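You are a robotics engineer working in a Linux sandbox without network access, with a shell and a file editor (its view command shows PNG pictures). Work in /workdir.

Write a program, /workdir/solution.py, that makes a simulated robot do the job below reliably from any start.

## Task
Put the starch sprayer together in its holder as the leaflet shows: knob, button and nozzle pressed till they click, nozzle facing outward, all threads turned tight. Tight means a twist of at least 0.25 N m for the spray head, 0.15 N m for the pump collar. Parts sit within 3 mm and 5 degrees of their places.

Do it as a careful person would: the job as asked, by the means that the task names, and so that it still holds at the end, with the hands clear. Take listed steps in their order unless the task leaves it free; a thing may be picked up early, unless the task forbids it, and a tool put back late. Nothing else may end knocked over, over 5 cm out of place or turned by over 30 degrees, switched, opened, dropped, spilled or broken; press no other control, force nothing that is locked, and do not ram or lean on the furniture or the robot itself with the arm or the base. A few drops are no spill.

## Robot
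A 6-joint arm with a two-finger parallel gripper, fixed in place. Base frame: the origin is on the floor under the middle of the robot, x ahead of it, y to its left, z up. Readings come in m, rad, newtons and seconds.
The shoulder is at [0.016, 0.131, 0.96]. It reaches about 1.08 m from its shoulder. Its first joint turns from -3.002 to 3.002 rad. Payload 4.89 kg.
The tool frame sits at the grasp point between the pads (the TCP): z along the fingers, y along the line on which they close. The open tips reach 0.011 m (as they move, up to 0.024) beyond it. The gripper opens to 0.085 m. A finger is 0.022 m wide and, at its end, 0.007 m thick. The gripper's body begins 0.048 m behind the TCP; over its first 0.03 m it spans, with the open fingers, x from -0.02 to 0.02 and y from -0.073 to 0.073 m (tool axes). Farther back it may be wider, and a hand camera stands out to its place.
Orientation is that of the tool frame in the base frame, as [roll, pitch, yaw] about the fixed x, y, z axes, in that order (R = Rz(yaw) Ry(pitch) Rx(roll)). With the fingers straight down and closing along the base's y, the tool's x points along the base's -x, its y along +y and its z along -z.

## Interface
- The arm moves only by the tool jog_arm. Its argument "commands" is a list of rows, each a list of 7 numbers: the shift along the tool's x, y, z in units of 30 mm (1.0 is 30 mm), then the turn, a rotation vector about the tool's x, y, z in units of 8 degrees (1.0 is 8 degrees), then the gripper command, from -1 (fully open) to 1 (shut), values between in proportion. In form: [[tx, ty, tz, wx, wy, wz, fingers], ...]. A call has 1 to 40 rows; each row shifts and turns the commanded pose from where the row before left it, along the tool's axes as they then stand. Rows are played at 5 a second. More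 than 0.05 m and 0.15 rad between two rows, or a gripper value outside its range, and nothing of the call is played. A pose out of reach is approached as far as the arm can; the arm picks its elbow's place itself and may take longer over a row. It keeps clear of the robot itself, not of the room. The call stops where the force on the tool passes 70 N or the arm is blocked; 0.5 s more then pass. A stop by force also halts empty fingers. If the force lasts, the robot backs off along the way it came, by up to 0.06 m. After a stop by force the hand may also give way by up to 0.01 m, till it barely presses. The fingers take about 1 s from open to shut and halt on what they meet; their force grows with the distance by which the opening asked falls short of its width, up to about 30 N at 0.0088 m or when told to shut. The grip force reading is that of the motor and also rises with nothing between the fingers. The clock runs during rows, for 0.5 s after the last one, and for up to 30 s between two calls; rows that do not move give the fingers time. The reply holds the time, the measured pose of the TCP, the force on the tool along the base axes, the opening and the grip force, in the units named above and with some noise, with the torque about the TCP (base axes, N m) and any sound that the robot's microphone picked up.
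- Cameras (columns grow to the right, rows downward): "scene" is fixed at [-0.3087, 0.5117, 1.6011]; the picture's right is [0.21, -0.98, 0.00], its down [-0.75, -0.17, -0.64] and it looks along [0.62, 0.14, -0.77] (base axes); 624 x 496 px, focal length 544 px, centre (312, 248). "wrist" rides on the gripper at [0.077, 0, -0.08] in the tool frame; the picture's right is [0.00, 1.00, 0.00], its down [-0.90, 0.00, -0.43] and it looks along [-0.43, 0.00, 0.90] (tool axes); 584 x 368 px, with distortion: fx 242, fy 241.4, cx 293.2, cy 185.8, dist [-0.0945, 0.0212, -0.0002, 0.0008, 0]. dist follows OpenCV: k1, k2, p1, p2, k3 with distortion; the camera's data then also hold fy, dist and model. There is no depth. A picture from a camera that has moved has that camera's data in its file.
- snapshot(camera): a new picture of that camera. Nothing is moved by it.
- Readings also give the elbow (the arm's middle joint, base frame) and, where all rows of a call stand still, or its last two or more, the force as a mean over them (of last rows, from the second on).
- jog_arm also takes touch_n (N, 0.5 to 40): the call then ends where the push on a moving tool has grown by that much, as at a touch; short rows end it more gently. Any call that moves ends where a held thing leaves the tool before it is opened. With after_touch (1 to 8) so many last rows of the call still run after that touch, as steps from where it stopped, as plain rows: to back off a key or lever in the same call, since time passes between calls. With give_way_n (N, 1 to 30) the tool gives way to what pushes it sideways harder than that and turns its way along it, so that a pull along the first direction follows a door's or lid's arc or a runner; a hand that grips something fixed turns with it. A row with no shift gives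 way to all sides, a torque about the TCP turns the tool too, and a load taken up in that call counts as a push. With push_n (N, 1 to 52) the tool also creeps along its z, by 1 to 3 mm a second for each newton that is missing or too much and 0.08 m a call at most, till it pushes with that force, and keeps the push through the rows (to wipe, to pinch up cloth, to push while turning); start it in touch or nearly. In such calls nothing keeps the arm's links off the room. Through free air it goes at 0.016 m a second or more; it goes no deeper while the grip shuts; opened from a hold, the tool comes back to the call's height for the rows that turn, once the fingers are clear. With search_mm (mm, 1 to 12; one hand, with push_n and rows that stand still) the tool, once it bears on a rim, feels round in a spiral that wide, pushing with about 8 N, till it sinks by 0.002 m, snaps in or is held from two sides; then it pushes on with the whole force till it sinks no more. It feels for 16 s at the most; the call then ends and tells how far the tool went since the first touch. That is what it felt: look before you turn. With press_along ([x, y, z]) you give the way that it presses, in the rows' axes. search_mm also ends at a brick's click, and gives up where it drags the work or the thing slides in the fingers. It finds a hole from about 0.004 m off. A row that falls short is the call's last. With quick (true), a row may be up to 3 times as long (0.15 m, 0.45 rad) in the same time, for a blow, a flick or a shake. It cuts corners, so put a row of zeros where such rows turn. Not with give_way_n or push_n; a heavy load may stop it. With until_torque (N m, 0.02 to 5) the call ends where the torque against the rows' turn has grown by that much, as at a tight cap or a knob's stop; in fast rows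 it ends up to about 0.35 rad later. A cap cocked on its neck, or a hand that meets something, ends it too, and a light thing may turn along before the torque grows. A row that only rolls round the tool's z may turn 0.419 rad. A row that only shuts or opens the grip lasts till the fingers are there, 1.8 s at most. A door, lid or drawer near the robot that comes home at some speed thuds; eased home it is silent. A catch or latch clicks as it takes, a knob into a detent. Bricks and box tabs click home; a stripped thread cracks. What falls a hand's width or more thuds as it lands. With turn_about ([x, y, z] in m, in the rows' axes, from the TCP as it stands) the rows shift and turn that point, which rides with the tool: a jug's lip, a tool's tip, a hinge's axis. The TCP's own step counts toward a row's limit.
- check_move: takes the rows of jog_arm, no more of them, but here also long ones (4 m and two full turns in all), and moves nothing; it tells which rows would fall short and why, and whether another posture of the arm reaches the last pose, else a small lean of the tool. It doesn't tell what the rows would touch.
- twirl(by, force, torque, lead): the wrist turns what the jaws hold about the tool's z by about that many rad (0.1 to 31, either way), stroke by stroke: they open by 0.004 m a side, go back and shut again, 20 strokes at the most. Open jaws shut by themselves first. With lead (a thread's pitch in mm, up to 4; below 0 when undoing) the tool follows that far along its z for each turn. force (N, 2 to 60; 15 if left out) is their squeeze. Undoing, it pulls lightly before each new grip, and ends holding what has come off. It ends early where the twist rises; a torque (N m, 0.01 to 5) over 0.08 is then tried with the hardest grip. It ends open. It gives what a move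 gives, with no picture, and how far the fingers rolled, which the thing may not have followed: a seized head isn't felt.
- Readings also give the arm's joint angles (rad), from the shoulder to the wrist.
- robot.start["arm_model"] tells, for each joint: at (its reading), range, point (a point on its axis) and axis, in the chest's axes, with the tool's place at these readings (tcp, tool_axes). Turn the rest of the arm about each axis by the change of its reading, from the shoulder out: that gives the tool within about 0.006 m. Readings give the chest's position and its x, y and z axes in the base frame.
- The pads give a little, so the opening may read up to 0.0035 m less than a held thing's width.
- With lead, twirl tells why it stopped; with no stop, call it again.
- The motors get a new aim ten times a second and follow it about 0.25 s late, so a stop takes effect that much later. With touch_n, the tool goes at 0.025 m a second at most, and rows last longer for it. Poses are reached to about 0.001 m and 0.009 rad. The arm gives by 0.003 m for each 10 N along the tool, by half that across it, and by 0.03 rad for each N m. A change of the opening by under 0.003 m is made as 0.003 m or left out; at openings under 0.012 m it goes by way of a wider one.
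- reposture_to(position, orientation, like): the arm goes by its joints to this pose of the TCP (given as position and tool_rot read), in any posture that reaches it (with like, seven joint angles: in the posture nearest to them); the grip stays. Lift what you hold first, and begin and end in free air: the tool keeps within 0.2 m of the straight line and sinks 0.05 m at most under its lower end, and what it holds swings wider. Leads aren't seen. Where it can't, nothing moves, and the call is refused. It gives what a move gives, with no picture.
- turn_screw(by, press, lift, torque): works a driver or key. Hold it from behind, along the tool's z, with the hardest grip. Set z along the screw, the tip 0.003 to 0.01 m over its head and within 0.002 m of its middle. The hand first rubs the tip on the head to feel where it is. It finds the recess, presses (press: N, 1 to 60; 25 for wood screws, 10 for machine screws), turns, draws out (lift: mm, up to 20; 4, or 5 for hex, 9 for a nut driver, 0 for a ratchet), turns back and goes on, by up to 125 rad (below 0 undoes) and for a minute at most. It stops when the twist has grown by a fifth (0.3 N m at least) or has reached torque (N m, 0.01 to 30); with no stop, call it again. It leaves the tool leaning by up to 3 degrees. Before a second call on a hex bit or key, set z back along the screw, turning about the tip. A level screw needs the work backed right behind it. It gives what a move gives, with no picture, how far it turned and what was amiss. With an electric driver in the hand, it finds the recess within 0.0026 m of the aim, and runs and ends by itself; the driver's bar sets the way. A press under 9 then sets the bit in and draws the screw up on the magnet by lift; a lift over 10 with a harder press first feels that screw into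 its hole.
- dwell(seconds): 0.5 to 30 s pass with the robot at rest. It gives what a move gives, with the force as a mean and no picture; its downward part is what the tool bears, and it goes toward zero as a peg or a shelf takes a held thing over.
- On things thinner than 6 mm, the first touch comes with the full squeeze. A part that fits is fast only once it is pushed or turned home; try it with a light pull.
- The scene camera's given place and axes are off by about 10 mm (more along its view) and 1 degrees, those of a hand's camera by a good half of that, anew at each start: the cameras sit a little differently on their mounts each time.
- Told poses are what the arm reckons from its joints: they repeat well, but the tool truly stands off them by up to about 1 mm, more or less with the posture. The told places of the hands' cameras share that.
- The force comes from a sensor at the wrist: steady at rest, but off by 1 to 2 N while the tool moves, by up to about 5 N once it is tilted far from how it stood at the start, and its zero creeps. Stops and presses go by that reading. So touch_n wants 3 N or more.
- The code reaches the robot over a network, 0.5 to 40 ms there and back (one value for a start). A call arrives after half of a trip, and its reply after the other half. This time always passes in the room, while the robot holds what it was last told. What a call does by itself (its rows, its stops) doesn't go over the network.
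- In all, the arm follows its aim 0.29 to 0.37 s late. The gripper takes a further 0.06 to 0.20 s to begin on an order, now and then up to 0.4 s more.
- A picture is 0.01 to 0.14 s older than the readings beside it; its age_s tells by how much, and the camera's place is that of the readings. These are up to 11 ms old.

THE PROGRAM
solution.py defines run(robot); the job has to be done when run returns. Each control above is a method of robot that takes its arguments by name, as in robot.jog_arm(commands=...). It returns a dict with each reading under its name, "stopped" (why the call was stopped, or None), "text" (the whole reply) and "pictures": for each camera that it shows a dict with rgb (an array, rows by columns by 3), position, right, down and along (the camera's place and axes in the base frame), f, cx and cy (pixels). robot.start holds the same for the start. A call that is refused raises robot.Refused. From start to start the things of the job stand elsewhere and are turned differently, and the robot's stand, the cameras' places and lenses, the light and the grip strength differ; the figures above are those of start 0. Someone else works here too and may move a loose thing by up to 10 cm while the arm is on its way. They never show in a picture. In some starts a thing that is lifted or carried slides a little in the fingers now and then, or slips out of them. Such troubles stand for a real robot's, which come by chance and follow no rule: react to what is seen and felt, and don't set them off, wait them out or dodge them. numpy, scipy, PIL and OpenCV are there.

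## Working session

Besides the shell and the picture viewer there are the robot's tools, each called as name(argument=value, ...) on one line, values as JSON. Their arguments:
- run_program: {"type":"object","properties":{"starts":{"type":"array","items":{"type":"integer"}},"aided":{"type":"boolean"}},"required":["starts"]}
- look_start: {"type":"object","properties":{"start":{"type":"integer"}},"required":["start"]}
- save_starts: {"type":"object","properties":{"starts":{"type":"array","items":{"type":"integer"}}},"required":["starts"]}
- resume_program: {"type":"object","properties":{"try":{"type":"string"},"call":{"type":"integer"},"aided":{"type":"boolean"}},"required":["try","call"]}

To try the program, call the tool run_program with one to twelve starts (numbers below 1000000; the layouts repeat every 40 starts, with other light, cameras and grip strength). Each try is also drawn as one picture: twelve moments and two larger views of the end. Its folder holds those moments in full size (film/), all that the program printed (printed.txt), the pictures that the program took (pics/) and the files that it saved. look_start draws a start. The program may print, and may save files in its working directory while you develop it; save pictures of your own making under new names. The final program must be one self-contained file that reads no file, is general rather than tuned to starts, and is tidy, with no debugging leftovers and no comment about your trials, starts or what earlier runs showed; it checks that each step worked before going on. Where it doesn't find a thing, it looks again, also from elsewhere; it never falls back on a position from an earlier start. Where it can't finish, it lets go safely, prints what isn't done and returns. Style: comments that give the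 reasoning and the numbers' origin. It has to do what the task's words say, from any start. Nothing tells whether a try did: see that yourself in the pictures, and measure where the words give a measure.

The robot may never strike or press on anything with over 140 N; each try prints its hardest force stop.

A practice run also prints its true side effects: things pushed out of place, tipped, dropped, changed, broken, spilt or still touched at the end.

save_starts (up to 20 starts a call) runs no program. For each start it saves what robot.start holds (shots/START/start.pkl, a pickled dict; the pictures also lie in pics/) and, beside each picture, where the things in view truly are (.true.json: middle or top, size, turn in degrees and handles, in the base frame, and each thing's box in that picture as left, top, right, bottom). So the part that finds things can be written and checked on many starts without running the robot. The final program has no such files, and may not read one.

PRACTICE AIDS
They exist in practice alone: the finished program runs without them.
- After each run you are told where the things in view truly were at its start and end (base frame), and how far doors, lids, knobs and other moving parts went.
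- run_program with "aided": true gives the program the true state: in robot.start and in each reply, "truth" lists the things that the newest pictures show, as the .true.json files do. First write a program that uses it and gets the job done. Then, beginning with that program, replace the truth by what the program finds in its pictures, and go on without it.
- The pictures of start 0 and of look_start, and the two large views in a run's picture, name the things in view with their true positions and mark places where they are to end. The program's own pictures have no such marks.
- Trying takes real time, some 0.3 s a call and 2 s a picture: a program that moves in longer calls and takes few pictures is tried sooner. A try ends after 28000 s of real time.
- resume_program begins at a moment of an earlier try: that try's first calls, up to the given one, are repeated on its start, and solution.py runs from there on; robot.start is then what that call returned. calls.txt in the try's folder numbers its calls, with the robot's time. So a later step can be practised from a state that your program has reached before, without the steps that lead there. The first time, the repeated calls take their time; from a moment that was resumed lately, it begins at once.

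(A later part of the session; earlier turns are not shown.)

```bash
cd /workdir; cat src/80_job.py
```

```text
# ---------------------------------------------------------------- the job

FIRM = 30  # N, the most that a push fit needs


class Job(Cell):
    """The handling and fitting of the parts."""

    def __init__(self, robot):
        super().__init__(robot)
        self.fast = set()  # parts whose click was heard or whose tightness was felt
        self.presses = []  # the forces that the part in work was pressed with since it was set in place
        self.failed = []  # tool poses of grips that came to nothing
        self.doubted = []  # places where the last look before a grip failed; found there again, a part is there

    # -- handling

    def approach(self, goal, step, touch=5):
        """The last stretch, gently and in stages, since each stage takes out the drift of the one before.
        False if the hand or its load touched something."""
        return all(self.move(stage, step, touch_n=touch) for stage in self.arm.between(self.arm.tool, goal, 22, 1))

    def back_off(self, distance=30):
        self.arm.shift(-distance * self.arm.tool[:3, 2], step=15)

    def pick(self, part, grasp, lifted=True):
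        """Takes the part, and checks by the jaws' opening that it is held as planned."""
        arm = self.arm
        self.failed.append(self.places[part] @ grasp.tool)  # till it has worked
        arm.jaws(grasp.opening)
        self.travel(self.failed[-1] @ along("z", -grasp.back))
        # Someone may have moved it while the arm was on its way.
        T, view = self.places[part], self.look()
        confirmed = any(length(T[:3, 3] - other) < 2 for other in self.doubted)
        if view.sees(carry(T, part.flesh), self.things(part)).mean() > 0.5 and not confirmed:
            seen = self.settled(part, T, [view])
            if self.quality(part, seen, [view]) < 0.7 * PLAUSIBLE or length(seen[:3, 3] - T[:3, 3]) > 5:
                self.views = []
                self.doubted.append(T[:3, 3])
                raise Trouble(f"the {part.name} is not under the hand as expected")
            T = self.places[part] = pose((seen[:3, 3] - T[:3, 3]) * (1, 1, 0)) @ T
        tool = T @ grasp.tool
        self.move(tool @ along("z", 5 - grasp.back))
        self.views = []
        if not self.approach(tool, 5) and length(tool[:3, 3] - arm.tool[:3, 3]) > 1.5:
            self.back_off(grasp.back)
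            raise Trouble(f"the fingers met something on their way to the {part.name}")
        arm.jaws(max(0, grasp.width - SQUEEZE - 1))
        if not -4.5 < arm.opening - grasp.width < 2:  # the pads give by up to 3.5 mm
            width = arm.opening
            arm.jaws(grasp.opening)
            self.back_off(grasp.back)
            self.unsure.add(part)
            if width < 2:  # on nothing
                self.refuted[part].append(carry(T, part.middle[None])[0])
            raise Trouble(f"the jaws shut to {width:.0f} mm on the {part.name}, not to {grasp.width:.0f} mm")
        self.failed.pop()
        self.held, self.width = part, arm.opening
        self.likeliest[part].append(T)
        self.grip = inverse(arm.tool) @ self.places.pop(part)
        self.grip[1, 3] = inverse(grasp.tool)[1, 3]  # closing has centred it
        if lifted:
            self.move(tool @ along("z", -grasp.back), 12)
            if clearance(carry(arm.tool @ self.grip, part.skin), 0, self.things()) < 10:
                self.move(raised(tool @ along("z", -grasp.back), LIFT), 20)

    def check_grip(self):
        """Looks how the part sits in the fingers now, since it may have slid on the way."""
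        tool = self.arm.tool
        self.grip = inverse(tool) @ pose_in_hand(self.held, tool @ self.grip, self.look(), tip_reach(self.width))

    def plan(self, goals):
        """The tool's pose that brings the held part to the best of the goals, and the opening to let go there."""
        plan = placing(self.arm, self.grip, self.width, goals, self.things())
        if plan is None:
            raise Trouble(f"as it sits in the hand, the {self.held.name} can't be put there")
        return plan[1:]

    def over(self, goals):
        """Brings the held part over the best of the goals, and gives the plan for it."""
        for checked in (False, True):  # once to get there, once more to allow for how it then sits in the hand
            tool, opening = self.plan(goals)
            above = raised(tool, goals.lowered - max(0, (tool @ self.grip)[2, 3] - goals.poses[:, 2, 3].min()))
            if checked and angle_between(above, self.arm.tool) < 20 * DEG:
                self.move(above)
            else:
                self.travel(above)
            if not checked:
                self.check_grip()
        return tool, opening

    def let_go(self, opening):
        part, self.held = self.held, None
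        self.places[part] = self.arm.tool @ self.grip
        self.arm.jaws(opening)
        self.back_off()
        self.views = []

    def put_down(self, goals):
        """Sets the held part down by touch. It may roll or topple, so its pose is in doubt afterwards."""
        part = self.held
        tool, opening = self.over(goals)
        self.move(raised(tool, 10))
        self.approach(raised(tool, -1), 2)
        self.let_go(opening)
        self.unsure.add(part)

    def restage(self, part, may_clear=True):
        """Puts a part down where there is room, as near upright as it can be brought; or clears what is in its way."""
        T, things = self.places[part], self.things(part)
        for tip in (0, 90 * DEG, 180 * DEG):
            goals = bench_goals(part, tip, things)
            grasp = choose_grasp(self.arm, part, T, goals, things, self.failed)
            if grasp:
                print(f"moving the {part.name} to a free spot")
                self.pick(part, grasp)
                self.put_down(goals)
                return
        neighbours = [other for other in self.loose() if other in self.places and other is not part and may_clear]
        for other in sorted(neighbours, key=lambda other: length(self.places[other][:3, 3] - T[:3, 3]))[:3]:
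            things = self.things(part, other)
            if choose_grasp(self.arm, part, T, bench_goals(part, min(lean(T), 90 * DEG), things), things):
                self.inspect(other)
                return self.restage(other, False)
        self.roll_out(part)

    def roll_out(self, part):
        """Draws a part away from what it lies against, with the fingertips resting lightly on it."""
        arm, plan = self.arm, rolling_out(self.arm, part, self.places[part], self.things(part))
        if plan is None:
            raise Trouble(f"the hand can't get at the {part.name}")
        print(f"drawing the {part.name} into the open")
        tool, stroke = plan
        arm.jaws(0)
        self.travel(raised(tool, 25))
        self.approach(raised(tool, -8), 1.5, touch=3)
        arm.shift(stroke, step=3, push_n=4, press_along=(-arm.tool[2, :3]).tolist())
        arm.shift(25 * UP, step=12)
        self.places[part] = pose(stroke / 2) @ self.places[part]
        self.unsure.add(part)
        self.views = []

    def make_room(self):
        """The head, once on, overhangs the holder. Moves away the parts that it would shield."""
        built = {shape: T for shape, T in self.places.items() if shape not in self.loose()}
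        for step in STEPS[len(self.done):]:
            T = self.places.get(step.part)
            if HEAD in built and T is not None and length(T[:2, 3]) < 140:
                grasp = choose_grasp(self.arm, step.part, T, seat_goals(step, built), list(built.items()))
                if grasp is None or grasp.cost > 7:  # a plain grip costs 2 to 6
                    self.inspect(step.part)
                    self.restage(step.part)
            built[step.part] = seat(step, built)

    # -- fitting

    def ease(self, zero):
        """Takes a downward push off, so that the arm doesn't spring forward when the jaws open."""
        self.arm.shift(UP * max(0.5, self.arm.force[2] - zero - 2) / STIFFNESS, rest=2)

    def push(self, limit, floor, zero):
        """Presses down in small steps till there is a click, `limit` newtons are reached or the tool is down at
        `floor`. Gives the force that it came to."""
        arm, clicks = self.arm, self.arm.clicks
        while arm.clicks == clicks and arm.force[2] - zero < limit and arm.tool[2, 3] > floor:
            arm.shift(-1.5 * UP, rest=2)
            self.slipped()
        return arm.force[2] - zero

    def sunk(self, step, T):
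        """How deep a long part at T already sticks in its mouth, however aslant; 0 if it doesn't."""
        mouth = carry(inverse(T) @ seat(step, self.places), UP[None] * step.depth)[0]
        return mouth[2] if step.depth > 50 and length(mouth[:2]) < 12 and mouth[2] > 12 and lean(T) < 45 * DEG else 0

    def lower(self, step, aim, end, short, zero):
        """Lowers the held part from `short` to `end` mm over its seat, where the tool would be at `aim`.
        The head and the collar have only 0.5 mm of play, so on a rim it feels its way. True if it got there."""
        arm, clicks = self.arm, self.arm.clicks
        near = step.rests - 2 if step.perches else max(end, step.rests) + 2.5

        def there():
            return arm.tool[2, 3] - aim[2, 3] < near or arm.clicks > clicks

        for radius in (4, 6, 4, 4):
            for _ in range(2):  # the joints stop up to a millimetre short; the second go takes that out
                self.move(raised(aim, short + 3), 3)
            # The arm stops 0.35 s after a touch. At 1 mm a row the push stays under the 9 N that swing a part
            # round between the pads.
            self.approach(raised(aim, max(end - 1, step.rests - 2)), 1, touch=4)
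            if step.perches:  # only a push tells its bore from its rim; 12 N don't yet slide it in the pads
                self.push(12, aim[2, 3] + near - 1, zero)
                if not there():
                    self.ease(zero)
            caught = arm.tool[2, 3]
            if not there():
                arm.feel(radius)
                self.slipped()
            if there():
                return True
            short = (arm.tool - aim)[2, 3]
            if arm.tool[2, 3] < caught - 2:  # past one rim and on the next
                aim = pose((arm.tool - aim)[:3, 3] * (1, 1, 0)) @ aim
            elif radius == 6 and short > step.depth - 2:  # still outside: the aim is farther off than a spiral reaches
                break
            arm.shift(4 * UP)
        return False

    def insert(self, step):
        """Puts the held part in its place, presses it there if it is to click, and lets go."""
        arm, part, goals, home = self.arm, step.part, seat_goals(step, self.places), seat(step, self.places)
        for _ in range(2):
            sunk = self.sunk(step, arm.tool @ self.grip)
            # One that sticks in its mouth is only set upright: drawn out aslant, it would hook and lift the bottle.
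            tool, opening = self.plan(goals) if sunk else self.over(goals)
            end = (tool @ self.grip - home)[2, 3]  # how far over its seat it is to be let go
            arm.shift((0, 0, 0), rest=3)
            zero, clicks = arm.force[2], arm.clicks
            if self.lower(step, raised(tool, -end), end, step.depth - sunk, zero):
                break
            short = (arm.tool @ self.grip - home)[2, 3]
            if self.sunk(step, arm.tool @ self.grip):
                self.let_go(opening)
                raise Trouble(f"the {part.name} sticks {short:.0f} mm over its seat")
            # If it met the rim early, it has slid down in the fingers by that much, which one picture hardly shows.
            self.grip = inverse(arm.tool) @ raised(arm.tool @ self.grip, min(0, step.depth - short))
            arm.shift(UP * max(12, step.depth + 15 - short), step=8)
        else:
            raise Trouble(f"the {part.name} catches {short:.0f} mm over its seat")
        if step.clicks and arm.clicks == clicks:  # where the fingers have no room to follow it home, they stop short
            self.push(FIRM, tool[2, 3] - (4 if end < 1 else 1), zero)
        self.ease(zero)
        self.let_go(opening)
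        if step.clicks and arm.clicks > clicks:
            self.fast.add(part)
        if step.perches and part not in self.fast:
            self.unsure.add(part)
        else:
            self.places[part] = raised(home, step.rests * (not step.clicks))

    def from_above(self, point, opening, width, turns=np.arange(0, 360, 10) * DEG):
        """Brings the fingers straight down to 20 mm over the point. Gives the tool's pose with the tips at it once
        they are `width` apart."""
        tools = pose(point + UP * tip_reach(width)) @ about("z", turns) @ DOWN
        gaps = self.arm.gap(raised(tools, 2), opening, self.things())
        tool = tools[np.argmin(np.abs(self.arm.joints(tools)[:, 5]) + 20 / gaps.clip(min=0.01))]
        self.arm.jaws(opening)
        self.travel(raised(tool, 25))
        self.move(raised(tool, 20))
        self.views = []
        return tool

    def around(self, part, **options):
        """Brings the open jaws down round a part that stands in its place. False if they met something."""
        hold = part.holds[0]
        tips = carry(self.places[part], UP[None] * (hold.height - hold.bite))[0]
        return self.approach(self.from_above(tips, hold.width + 12, hold.width, **options), 5)

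    def screw(self, step):
        """Turns the part tight. One that was tight while still high is cocked, and is first turned back."""
        arm, part = self.arm, step.part
        turn = 2 * np.pi * (step.rests / step.pitch + 0.5)  # its whole thread, and half a turn to spare
        if self.around(part):
            height = arm.tool[2, 3]
            if part in self.fast:
                self.fast.remove(part)
                arm.twirl(by=-turn, force=30, lead=-step.pitch)
            else:
                arm.twirl(by=turn, force=20, torque=step.torque, lead=step.pitch)
                if "torque" in arm.stopped:
                    self.fast.add(part)
            self.places[part] = raised(self.places[part], arm.tool[2, 3] - height)
        arm.jaws(part.holds[0].width + 14)
        self.back_off()

    def press(self, step):
        """Presses a part that is already started with the fingertips. Gives how far over its seat it stayed."""
        arm, part = self.arm, step.part
        high = (self.places[part] - seat(step, self.places))[2, 3]
        opening = 16 if part in (TUBE, RING) else 0  # to span their bores
        tool = self.from_above(carry(self.places[part], UP[None] * part.high[2])[0], opening, opening)
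        self.move(raised(tool, 11), 5)
        arm.shift((0, 0, 0), rest=3)
        zero, clicks = arm.force[2], arm.clicks
        self.approach(raised(tool, -1), 1.5)
        self.presses.append(self.push(FIRM if step.clicks else 6, tool[2, 3] - step.depth - 4, zero))
        if arm.clicks > clicks:
            self.fast.add(part)
        elif step.clicks:  # it may have been pushed askew
            self.unsure.add(part)
        left = high + (arm.tool - tool)[2, 3]
        self.ease(zero)
        self.back_off()
        self.places[part] = raised(self.places[part], -high)
        return left

    def seat_ring(self, step):
        """Feels whether the ring is down: its edges run so close to the neck's that pictures don't tell.
        If one side is up on the rim, 7 mm higher, jaws that close to under its 40 mm just over the rim ease it off."""
        self.places[RING] = seat(step, self.places)
        if self.press(step) < 3.5:
            return True
        print("the sealing ring lies on the rim")
        tips = carry(self.places[BOTTLE], np.array([step.mouth]))[0] + 2 * UP
        for turn in (0, np.pi / 2):
            if self.approach(self.from_above(tips, 58, 37, turn + np.array([0, np.pi])), 5):
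                self.arm.jaws(37)
            self.arm.jaws(58)
            self.back_off()
        return False

    def aim_nozzle(self, by):
        """Turns the nozzle on its peg, with the pads on either side of its spout."""
        arm, T = self.arm, self.places[NOZZLE]
        if self.around(NOZZLE, turns=heading(T) + np.array([0, np.pi])):
            arm.jaws(NOZZLE.holds[0].width - SQUEEZE)
            arm.play(arm.tool @ about("z", -np.linspace(0, by, 12)[1:]), until_torque=0.3)
            self.places[NOZZLE] = T @ about("z", by)
        arm.jaws(NOZZLE.holds[0].width + 12)
        self.back_off()

    def misfit(self, step):
        """How far the part is from its seat: sideways at the mouth, upward, its lean and its turn."""
        T, home = self.places[step.part], seat(step, self.places)
        mouth = UP[None] * min(step.depth, step.part.high[2])
        off = (carry(T, mouth) - carry(home, mouth))[0]
        return length(off[:2]), off[2], lean(T), wrap(heading(T) - heading(home))

    def advance(self, step):
        """Looks at the step's part and does the next thing that it needs. True once it is fitted."""
        part, home = step.part, seat(step, self.places)
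        self.inspect(part)
        aside, high, tilt, turn = self.misfit(step)
        if part is RING and aside < 7 and abs(high) < 11 and tilt < 20 * DEG:
            return self.seat_ring(step)
        # The pictures are good to about 2 mm and 5 degrees here. That is enough, since a part is either home or
        # held up 6 mm or more; only a click or a twist has to be heard or felt.
        if aside < 4 and -4 < high < step.loose + 3 and tilt < 15 * DEG:
            borne = max(self.presses, default=0) >= FIRM  # what bears that without a click has clicked before
            if high < 3.5 and (part in self.fast or (borne or not (step.clicks or step.pitch)) and tilt < 7 * DEG):
                if part is not NOZZLE or abs(turn) < 3.5 * DEG:  # of the 5 allowed; the rest is for the pictures
                    self.places[part] = raised(self.places[part], -high)
                    return True
                self.aim_nozzle(-turn)
                return False
            # After two presses in vain a part is set anew, but only one that is sure to be loose: the bottle is
            # light and stands free, so it would come along with one that has begun to hold.
            if step.pitch:
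                self.screw(step)
                return False
            if len(self.presses) < 2 or part in self.fast or high < step.rests - 2:
                self.press(step)
                return False
        elif part in self.fast and length(carry(self.places[part] - home, part.middle[None])[0]) < 15:
            self.places[part] = home
            raise Trouble(f"the {part.name} is fast but looks askew")
        self.presses = []
        self.fast.discard(part)
        T = self.places[part] = squared(part, self.places[part])
        lifted = not self.sunk(step, T)
        grasp = choose_grasp(self.arm, part, T, seat_goals(step, self.places), self.things(part), self.failed, lifted)
        if grasp:
            self.likeliest[part].append(raised(home, step.rests))
            self.pick(part, grasp, lifted)
            self.insert(step)
        else:
            self.restage(part)
        return False

    def empty_hand(self):
        """Puts a held part on a free spot of the bench, as near upright as it can be brought."""
        if self.held:
            for tip in (0, 90 * DEG, 180 * DEG, lean(DOWN @ self.grip)):  # the last is just as it hangs
                goals = bench_goals(self.held, tip, self.things())
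                if placing(self.arm, self.grip, self.width, goals, self.things()):
                    break
            self.put_down(goals)

    def recover(self, part):
        """After trouble: empties the hand and sees where everything is now. A lost part's own search does that."""
        self.empty_hand()
        if part in self.places:
            self.take_stock([])

    def fit_part(self, step):
        """Works at a step till it is done. That takes two or three rounds; 24 leave room for several mishaps."""
        troubled, searches, self.presses = False, 0, []
        for _ in range(24):
            try:
                if troubled:
                    self.recover(step.part)
                    troubled = False
                if step.part is HEAD and (HEAD not in self.places or length(self.places[HEAD][:2, 3]) > 10):
                    self.make_room()  # while the head is not yet on the bottle
                if self.advance(step):
                    self.done.append(step.part)
                    self.wary = False
                    print(f"the {step.part.name} is fitted")
                    return
            except Exception as trouble:  # a refused call or a fit that breaks down calls for a new look, too
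                print(trouble)
                troubled = True
                searches += isinstance(trouble, Lost)
                if searches == 2:
                    break
        raise Trouble(f"the {step.part.name} could not be fitted")

    def assemble(self):
        self.find_the_bench()
        self.calibrate()
        self.take_stock(PARTS, upright=True)
        self.track_bottle(self.look_closely(RIM.edges(HERE, UP * 500, 10)[0], 2, BOTTLE))
        for step in STEPS:
            self.fit_part(step)

    def finish(self):
        """Leaves the hand empty and clear."""
        try:
            self.empty_hand()
        except Trouble as trouble:
            print(trouble)
        if self.held:  # with no way to a free spot, it is lowered till it rests on whatever is under it
            self.arm.shift(-self.arm.tool[2, 3] * UP, step=3, touch_n=4)
            self.let_go(self.width + 10)
        self.visit(HOME)


def run(robot):
    job = Job(robot)
    for stage in (job.assemble, job.finish):
        try:
            stage()
        except Exception as trouble:  # whatever went wrong, the hand is still to be cleared and the state told
            print(trouble)
    missing = [part.name for part in PARTS if part not in job.done]
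    print("not done: " + ", ".join(missing) if missing else "the sprayer is put together")
```

```bash
cd /workdir; cat dev/ed.py; cat tmp/e22.py
```

```text
def sub(f, a, b):
    f='/workdir/src/'+[x for x in __import__('os').listdir('/workdir/src') if x.startswith(str(f))][0] if isinstance(f,int) else f
    s=open(f).read(); assert s.count(a)==1, (f, a, s.count(a)); open(f,'w').write(s.replace(a,b))
def cut(f, start, end, new):
    f='/workdir/src/'+[x for x in __import__('os').listdir('/workdir/src') if x.startswith(str(f))][0] if isinstance(f,int) else f
    s=open(f).read(); assert s.count(start)==1,(start,s.count(start)); a=s.index(start); b=s.index(end,a+1) if end else len(s); open(f,'w').write(s[:a]+new+s[b:])
exec(open('/workdir/dev/off.py').read())
import re
for r in sorted(glob.glob('runs/04[01]*')+glob.glob('runs/030*')):
    try: L=pickle.load(open(f'{r}/log.pkl','rb'))
    except: continue
    t=open(f'{r}/dev.txt').read().splitlines()
    k=[i for i,l in enumerate(t) if 'inspect spray nozzle' in l][-1]
    if 'TROUBLE' in t[k]: continue
    noz=float(t[k].split('nozzle')[1].split()[5]); hd=float(t[k-1].split()[-1]) if 'head' in t[k-1] else np.nan
    tr={}
    for e in L[-3:]: tr.update(true_things(e))
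    if 'spray head' not in tr: continue
    b=heading(lbench(dict([x for x in L if 'tool' in x][-1],told=pose(1000*np.array(L[-1]['position']),Rotation.from_euler('xyz',L[-1]['tool_rot']).as_rotvec()))))/DEG
    n,h=tr['spray nozzle'],tr['spray head']; d=np.array(n['centre'])-h['centre']
    print(r[5:], 'seen %.1f (noz %.1f head %.1f) true %.1f (noz %.1f head %.1f) tilt %s'%(noz-hd,noz,hd,n['yaw']-h['yaw'],n['yaw']-b,h['yaw']-b,n['tilt']))
```

```bash
cd /workdir; cat src/10_geometry.py src/20_models.py
```

```text
"""Puts the starch sprayer together in its holder, in the leaflet's order.

The scene camera finds the holder. The hand camera is then calibrated on the holder and the rack, and finds the parts
by laying models of their edges and colours over its pictures. Each step is a loop: look at the part, do the next
thing that it needs (take it, set it in, press it, turn it), and look again. A step is done only when its part is seen
in its seat and any click or twist that goes with it was heard or felt. The same loop deals with a part that was
moved or that slipped from the fingers.

Lengths are in mm, angles in rad, and poses are 4 x 4 matrices. Places are in the bench frame: its origin is on the
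bench top under the holder's middle, x points to the side wall, y to the leaflet and z up.
"""
from dataclasses import dataclass
from functools import partial

import cv2
import numpy as np
from scipy.optimize import least_squares
from scipy.spatial.transform import Rotation

DEG = np.pi / 180
UP = np.array([0.0, 0.0, 1.0])
HERE = np.eye(4)


class Trouble(Exception):
    """A step did not work; the text says what was seen or felt."""


class Lost(Trouble):
    """A part was looked for from many places, in vain."""


# ---------------------------------------------------------------- poses

def pose(at=(0, 0, 0), turn=(0, 0, 0)):
    """4 x 4 pose from a place and a rotation vector; stacks of either give a stack of poses."""
    at, turn = np.broadcast_arrays(np.asarray(at, float), np.asarray(turn, float))
    T = np.zeros(at.shape[:-1] + (4, 4))
    T[..., :3, :3] = Rotation.from_rotvec(turn.reshape(-1, 3).copy()).as_matrix().reshape(at.shape + (3,))
    T[..., :3, 3], T[..., 3, 3] = at, 1
    return T


def about(axis, angle):
    """Turn (or stack of turns) about the x, y or z axis."""
    return pose(turn=np.multiply.outer(angle, np.eye(3)["xyz".index(axis)]))


def along(axis, length):
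    """Shift (or stack of shifts) along the x, y or z axis."""
    return pose(np.multiply.outer(length, np.eye(3)["xyz".index(axis)]))


def inverse(T):
    out = np.zeros_like(T)
    out[..., :3, :3] = T[..., :3, :3].swapaxes(-1, -2)
    out[..., :3, 3] = -np.einsum("...ji,...j->...i", T[..., :3, :3], T[..., :3, 3])
    out[..., 3, 3] = 1
    return out


def carry(T, points):
    """Points (n x 3) moved by a pose, or by each pose of a stack."""
    return points @ T[..., :3, :3].swapaxes(-1, -2) + T[..., None, :3, 3]


def dot(a, b):
    return np.einsum("...i,...i->...", a, b)


def length(v):
    return np.sqrt(dot(v, v))


def unit(v):
    return v / (length(v)[..., None] + 1e-12)


def wrap(angle):
    return (angle + np.pi) % (2 * np.pi) - np.pi


def heading(T):
    return np.arctan2(T[..., 1, 0], T[..., 0, 0])


def lean(T):
    """Angle between a pose's z axis and straight up."""
    return np.arccos(np.clip(T[..., 2, 2], -1, 1))


def angle_between(a, b):
    """The turn that takes one pose's axes into another's."""
    return np.arccos(np.clip((np.einsum("...ij,...ij->...", a[..., :3, :3], b[..., :3, :3]) - 1) / 2, -1, 1))


def raised(T, height):
    return along("z", height) @ T


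def stood(T, height):
    """The same place and heading, exactly upright."""
    return pose((*T[:2, 3], height), heading(T) * UP)


def grid(*axes):
    """Every combination of the given values, one flat array for each."""
    return [a.ravel() for a in np.meshgrid(*axes, indexing="ij")]


def in_batches(function, poses):
    """A function's results for many poses, worked out a few hundred at a time to spare the memory."""
    return np.concatenate([function(some) for some in np.array_split(poses, len(poses) // 400 + 1)])


DOWN = about("x", np.pi)  # fingers straight down, hand camera on the +x side


# ---------------------------------------------------------------- solids

class Solid:
    """Something with bounds in its own axes and a pose within the shape that it belongs to."""

    def __init__(self, low, high, at=HERE):
        self.low, self.high, self.at, self.back = np.array(low, float), np.array(high, float), at, inverse(at)
        self.middle = (self.low + self.high) / 2

    def span(self, points, eye, inset):
        """Where the sight lines from points to the eye enter and leave the bounds, as fractions of the way."""
        way = eye - points + 1e-9
        a, b = (self.low + inset - points) / way, (self.high - inset - points) / way
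        return np.minimum(a, b).max(-1).clip(min=0), np.maximum(a, b).min(-1).clip(max=1)


class Box(Solid):
    """A block that fills its bounds."""

    def distance(self, points):
        out = np.abs(points - self.middle) - (self.high - self.low) / 2
        inside = np.maximum(np.maximum(out[..., 0], out[..., 1]), out[..., 2])
        return length(np.maximum(out, 0)) + np.minimum(inside, 0)

    def hides(self, points, eye):
        enter, leave = self.span(points, eye, np.minimum(0.4, self.high - self.middle))  # so as not to hide its edges
        return enter < leave

    def edges(self, eye, step):
        """Points on the twelve edges and the edges' directions. The corners, often rounded, are left out."""
        points, ways = [], []
        for axis, size in enumerate(self.high - self.low):
            count = int(size / step)
            values = [[lo, hi] for lo, hi in zip(self.low, self.high)]
            values[axis] = self.low[axis] + (np.arange(count) + 1) * size / (count + 1)
            points.append(np.column_stack(grid(*values)))
            ways.append(np.tile(np.eye(3)[axis], (4 * count, 1)))
        return [np.broadcast_to(a, eye.shape[:-1] + a.shape) for a in (np.vstack(points), np.vstack(ways))]


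class Lathe(Solid):
    """A body turned about z. Its profile lists (radius, height), going up the outside and down the inside."""
    CELL, RIM = 0.2, 20  # the distance table's cell and how far it reaches beyond the body

    def __init__(self, profile, at=HERE):
        self.profile = np.array(profile, float)
        faces = unit(np.roll(self.profile, -1, 0) - self.profile)[:, ::-1] * (1, -1)  # outward normals
        self.circles = [c for c in zip(self.profile, np.roll(faces, 1, 0), faces) if c[0][0] > 0]
        self.walls = [(a, b) for a, b in zip(self.profile, self.profile[1:]) if b[1] > a[1] and a[0] + b[0] > 0]
        radius, (bottom, top) = self.profile[:, 0].max(), np.sort(self.profile[:, 1])[[0, -1]]
        super().__init__((-radius, -radius, bottom), (radius, radius, top), at)
        self.corner = np.array([0, bottom - self.RIM])
        self.size = np.array([radius + self.RIM, top - bottom + 2 * self.RIM])
        body = np.zeros(np.int32(self.size[::-1] / self.CELL) + 2, np.uint8)
        cv2.fillPoly(body, [np.int32(np.round((self.profile - self.corner) / self.CELL))], 1)
        outside, inside = (cv2.distanceTransform(a, cv2.DIST_L2, 5) for a in (1 - body, body))
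        self.table = (outside - (inside - 1).clip(min=0)) * self.CELL

    def distance(self, points):
        spot = np.stack([np.hypot(points[..., 0], points[..., 1]), points[..., 2]], -1) - self.corner
        near = spot.clip(0, self.size)
        cell = np.int32(near / self.CELL + 0.5)
        return self.table[cell[..., 1], cell[..., 0]] + length(spot - near)

    def hides(self, points, eye):
        enter, leave = self.span(points, eye, 0)
        hit = enter < leave
        steps = np.linspace(enter[hit], leave[hit], 48, axis=1)[..., None]
        hit[hit] = self.distance(points[hit, None] + steps * (eye - points)[hit, None]).min(1) < -0.3
        return hit

    def edges(self, eye, step):
        """Points and directions on its circles and on the lines where the eye grazes its walls.
        Where no edge shows to that eye, the direction is zero."""
        points, ways = [], []
        bearing, away = np.arctan2(eye[..., 1:2], eye[..., :1]), np.hypot(eye[..., :1], eye[..., 1:2]) + 1e-6
        for (radius, height), before, after in self.circles:
            a = np.linspace(0, 2 * np.pi, max(6, int(2 * np.pi * radius / step)), endpoint=False)
            one, other = (n[0] * (away * np.cos(a - bearing) - radius) + n[1] * (eye[..., 2:] - height) > 0
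                          for n in (before, after))
            shows = one | other if before @ after < np.cos(55 * DEG) else one ^ other  # a chamfer only in outline
            points.append(np.column_stack([radius * np.cos(a), radius * np.sin(a), a * 0 + height]))
            ways.append(np.column_stack([-np.sin(a), np.cos(a), a * 0]) * shows[..., None])
        for (r0, z0), (r1, z1) in self.walls:
            count = int(np.hypot(r1 - r0, z1 - z0) / step + 0.7)
            share = np.repeat((np.arange(count) + 0.5) / max(count, 1), 2)
            radius, height, slope = r0 + share * (r1 - r0), z0 + share * (z1 - z0), (r1 - r0) / (z1 - z0)
            graze = (radius + slope * (eye[..., 2:] - height)) / away
            a = bearing + np.tile([1, -1], count) * np.arccos(graze.clip(-1, 1))
            points.append(np.stack([radius * np.cos(a), radius * np.sin(a), a * 0 + height], -1))
            ways.append(np.stack([slope * np.cos(a), slope * np.sin(a), a * 0 + 1], -1) * (abs(graze) < 1)[..., None])
        return [np.concatenate([np.broadcast_to(a, eye.shape[:-1] + a.shape[-2:]) for a in arrays], -2)
                for arrays in (points, ways)]


class Bore(Lathe):
    """A hole in a board: it shows a circle but takes nothing away."""

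    def __init__(self, x, y, z, diameter):
        super().__init__([(0, 0), (diameter / 2, 0)], pose((x, y, z)))


class Shape(Solid):
    """Solids that move as one."""

    def __init__(self, *solids):
        self.solids = solids
        corners = np.vstack([carry(s.at, np.column_stack(grid(*zip(s.low, s.high)))) for s in solids])
        super().__init__(corners.min(0), corners.max(0))

    def distance(self, points):
        """Signed distance of points in the shape's own axes."""
        return np.min([s.distance(carry(s.back, points)) for s in self.solids], 0)

    def filling(self, count):
        """Points spread through its material."""
        points = np.random.default_rng(0).uniform(self.low, self.high, (400 * count, 3))
        return points[self.distance(points) < -0.7][:count]

    def hides(self, T, points, eye):
        """Which of the points the shape, standing at T, hides from the eye (or each from its own eye)."""
        points, eye = carry(inverse(T), points), carry(inverse(T), np.atleast_2d(eye))
        hidden = np.zeros(len(points), bool)
        if np.any(np.less(*self.span(points, eye, 0))):
            for solid in self.solids:
                hidden |= solid.hides(carry(solid.back, points), carry(solid.back, eye))
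        return hidden

    def edges(self, T, eye, step):
        """Edge points and directions of the shape at T (or at each pose of a stack), hidden ones included."""
        points, ways = [], []
        for solid in self.solids:
            at = T @ solid.at
            p, w = solid.edges(carry(inverse(at), eye[None])[..., 0, :], step)
            points.append(carry(at, p))
            ways.append(w @ at[..., :3, :3].swapaxes(-1, -2))
        return np.concatenate(points, -2), np.concatenate(ways, -2)


def clearance(points, radii, things, beyond=30.0):
    """Least gap between each set of balls (... x n x 3) and the (shape, pose) things, capped at `beyond`."""
    sets = points.reshape(-1, *points.shape[-2:])
    middles = sets.mean(1)
    sizes = (length(sets - middles[:, None]) + radii).max(1, initial=0)
    gaps = np.full(len(sets), float(beyond))
    for shape, T in things:
        for solid in shape.solids:
            back = solid.back @ inverse(T)
            near = solid.distance(carry(back, middles)) - sizes < gaps
            if near.any():
                gaps[near] = np.minimum(gaps[near], (solid.distance(carry(back, sets[near])) - radii).min(1))
    return gaps.reshape(points.shape[:-2])


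# ---------------------------------------------------------------- what stands on the bench
# Sizes and hues are measured from hand camera pictures, by laying the models' edges over views from several sides.

TABLE = 740.0  # the bench top over the floor; refined from the pictures

FIXTURE = Shape(
    Box((-58, -58, 0), (58, 58, 6)), Box((-51, -51, 0), (51, 51, 31.5)),  # the holder
    Box((-180, -60, 67.4), (-120, 160, 75)), Box((-180, -60, 0), (-120, 160, 20)),  # the rack's top and base
    Box((-180, -60, 0), (-120, -52, 68)), Box((-180, 152, 0), (-120, 160, 68)),  # and its ends
    Box((80, -115, 0), (140, -55, 4)),  # the ring's stand
    Box((96, -111, 0), (102, -59, 13)), Box((118, -111, 0), (124, -59, 13)),  # and its rails
    Box((-76, -116, 0), (-44, -84, 11.7)))  # a small block
RACK_HOLES = (Bore(-150, 120, 75, 16), Bore(-150, 50, 75, 24), Bore(-150, -25, 75, 33.2))
LANDMARKS = Shape(  # the fixture's cleanest edges
    Box((-51, -51, 31.5), (51, 51, 31.5)), Box((-179.8, -59.9, 67.4), (-120, 159.6, 75)), *RACK_HOLES,
    Box((-76, -116, 11.7), (-44, -84, 11.7)))
BOTTLE = Shape(Box((-35, -35, 6), (35, 35, 88)),
               Lathe([(17, 80), (40, 80), (24, 100), (24, 121), (20.7, 121), (20.7, 112), (17, 112)]))
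RIM = Shape(Bore(0, 0, 121, 47.8), Bore(0, 0, 121, 40.8))  # the top of the bottle's neck
SHEET = Shape(Box((-210, 6.4, -1), (210, 306, 0), about("x", 60 * DEG)))  # the leaflet's face, A3 and leaning back
LEAFLET = Shape(Box((-210, -60, -200), (210, 306, 0), about("x", 60 * DEG)))  # the sheet and the room behind it
ROOM = Shape(Box((-1500, -410, -40), (300, 500, 0)),  # the bench top
             Box((297, -1500, -700), (400, 600, 1500)), Box((-1500, 400, 0), (300, 500, 1500)),  # the walls
             Box((-900, 120, 0), (-255, 225, 58)),  # another job's board, and its chart
             Box((-900, 0, -30), (-240, 400, 0), pose((0, 228, 0), (60 * DEG, 0, 0))))


@dataclass
class Hold:
    """Where the pads can take a part: across its axis at this height, the tips best reaching `bite` further.
    A part's first hold is for when it stands upright; the others are for when it has fallen."""
    height: float
    width: float
    bite: float = 5
    shift: float = 0  # of the grip's middle from the axis


class Part(Shape):
    """A part in its own axes: the origin under its axis, z up as it is fitted, x along a spout."""

    def __init__(self, name, solids, holds, colour, stands=0):
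        super().__init__(*solids)
        self.name, self.holds = name, holds
        self.colour = colour  # "black", "grey", or the middle and the width of its hue in degrees
        self.stands = stands  # its height on the stand that is made for it
        self.round = len(solids) == 1
        self.flesh = self.filling(40)  # points at which to sample its colour
        self.skin = self.edges(HERE, np.array([0, 1e4, 0]), 5)[0]  # points that must keep clear of other things


SIDEWAYS = about("y", 90 * DEG)  # lays a turned body along x
TUBE = Part("dip tube",
            [Lathe([(0, 0), (11.8, 0), (11.8, 10), (3.7, 10), (3.7, 41.3), (15.6, 46.8), (15.6, 100.6), (20, 100.6),
                    (20, 103), (12.6, 103), (12.6, 50), (0, 50)])],
            [Hold(102, 40), Hold(70, 31.2, 8), Hold(26, 7.4), Hold(5, 23.6)], colour=(135, 20))
# Squeezed across, the ring would go oval, so it is taken by its wall. The flat inner pad bridges its curve.
RING = Part("sealing ring",
            [Lathe([(14.8, 0), (18.5, 0), (20, 1.5), (20, 4.5), (18.5, 6), (14.8, 6), (13.4, 4.5), (13.4, 1.5)])],
            [Hold(4.8, 12.3, 3, shift=14.2)], colour=(9, 6), stands=13)
HEAD = Part("spray head",
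            [Lathe([(24.5, 0), (27.8, 0), (27.8, 21.3), (15.9, 30.2), (15.9, 50), (12.9, 50), (12.9, 18), (24.5, 18)]),
             Box((-73.4, -10.9, 16), (-24, 10.9, 25.8)), Box((-72, -9, 4), (-40, 9, 16)),  # the handle
             Bore(-50, 0, 25.8, 8.2),  # the button's hole
             Lathe([(0, 24), (5.6, 24), (5.6, 50), (0, 50)], pose((0, 0, 20.2)) @ SIDEWAYS),  # the pipe and its peg
             Lathe([(0, 13.5), (7.7, 13.5), (7.7, 30), (3.6, 30), (3.6, 39.5), (0, 39.5)], pose((55, 0, 0)))],
            [Hold(41, 31.8, 8), Hold(11, 55.6, 8)], colour=(219, 15))
BARREL = Part("pump barrel",
              [Lathe([(0, 0), (10.3, 0), (11.2, 1.2), (11.2, 88), (14.9, 88), (14.9, 91), (9.2, 91), (9.2, 6),
                      (0, 6)])],
              [Hold(90, 29.8), Hold(62, 22.4, 8), Hold(38, 22.4, 8), Hold(14, 22.4, 8)], colour="grey")
PLUNGER = Part("pump plunger",
               [Lathe([(0, 0), (8, 0), (8, 10), (4.5, 10), (4.5, 67.3), (7.8, 67.3), (7.8, 69.3), (4.5, 69.3),
                       (4.5, 106.2), (3.5, 108.2), (0, 108.2)])],
               [Hold(101, 8.9, 8), Hold(88, 8.9), Hold(50, 8.9), Hold(28, 8.9), Hold(5, 16)], colour="grey", stands=6)
COLLAR = Part("pump collar",
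              [Lathe([(16.1, 0), (19.6, 0), (19.6, 18.3), (4.9, 18.3), (4.9, 15.1), (16.1, 15.1)])],
              [Hold(13, 39.6, 8), Hold(6, 39.6)], colour="black")
KNOB = Part("pump knob",
            [Lathe([(5.1, 0), (14.6, 0), (18.1, 6.3), (18.1, 14.3), (13.9, 21), (0, 21), (0, 10), (5.1, 10)])],
            [Hold(10.3, 36.2)], colour=(46, 6))
BUTTON = Part("thumb button",
              [Lathe([(0, 0), (2.5, 0), (3.7, 2), (3.7, 8.1), (8.7, 8.1), (8.7, 17.3), (7.5, 18.7), (0, 18.7)])],
              [Hold(15, 17.4), Hold(11.5, 17.4)], colour=(3, 7))
NOZZLE = Part("spray nozzle",
              [Lathe([(4.2, 0), (9.25, 0), (9.25, 18.4), (8, 21), (0, 21), (0, 10), (4.2, 10)]),
               Lathe([(0, 7), (5, 7), (5, 15), (2.9, 19.1), (0, 19.1)], pose((0, 0, 15.3)) @ SIDEWAYS)],
              [Hold(14, 18.5, 8), Hold(3.5, 18.5)], colour=(22, 4))


@dataclass
class Step:
    """A step of the leaflet. Heights are those of the part's foot."""
    part: Part
    onto: Shape
    mouth: tuple  # the middle of the rim or the tip that the part meets first, in the axes of `onto`
    depth: float  # how far under the mouth it ends
    rests: float = 0  # how far over its end it comes to rest by itself
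    loose: float = 0  # up to this far over its end it is guided well enough to be let go
    pitch: float = 0  # of its thread, if it has one
    torque: float = 0  # N m to tighten it with
    clicks: bool = False

    @property
    def perches(self):
        """Whether it is tight from its mouth on, so that unpressed it only sits on top and may lean or fall."""
        return self.rests > self.loose


# The leaflet's order. The torques are 1.6 times the 0.25 and 0.15 N m asked for, since the wrist's reading is noisy.
STEPS = (Step(TUBE, BOTTLE, (0, 0, 121), 110, loose=26),
         Step(RING, BOTTLE, (0, 0, 121), 7, loose=6.5),
         Step(HEAD, BOTTLE, (0, 0, 121), 19, rests=8, loose=8, pitch=4, torque=0.4),
         Step(BARREL, HEAD, (0, 0, 50), 88, loose=26),
         Step(PLUNGER, BARREL, (0, 0, 91), 85, loose=20),
         Step(COLLAR, PLUNGER, (0, 0, 108), 38, rests=6, loose=10, pitch=3, torque=0.24),
         Step(KNOB, PLUNGER, (0, 0, 108), 10, rests=1, loose=3, clicks=True),
         Step(BUTTON, HEAD, (-50, 0, 25.8), 7.8, rests=1, loose=3, clicks=True),
         Step(NOZZLE, HEAD, (55, 0, 39.5), 9.5, rests=10, loose=3, clicks=True))
PARTS = tuple(step.part for step in STEPS)
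```

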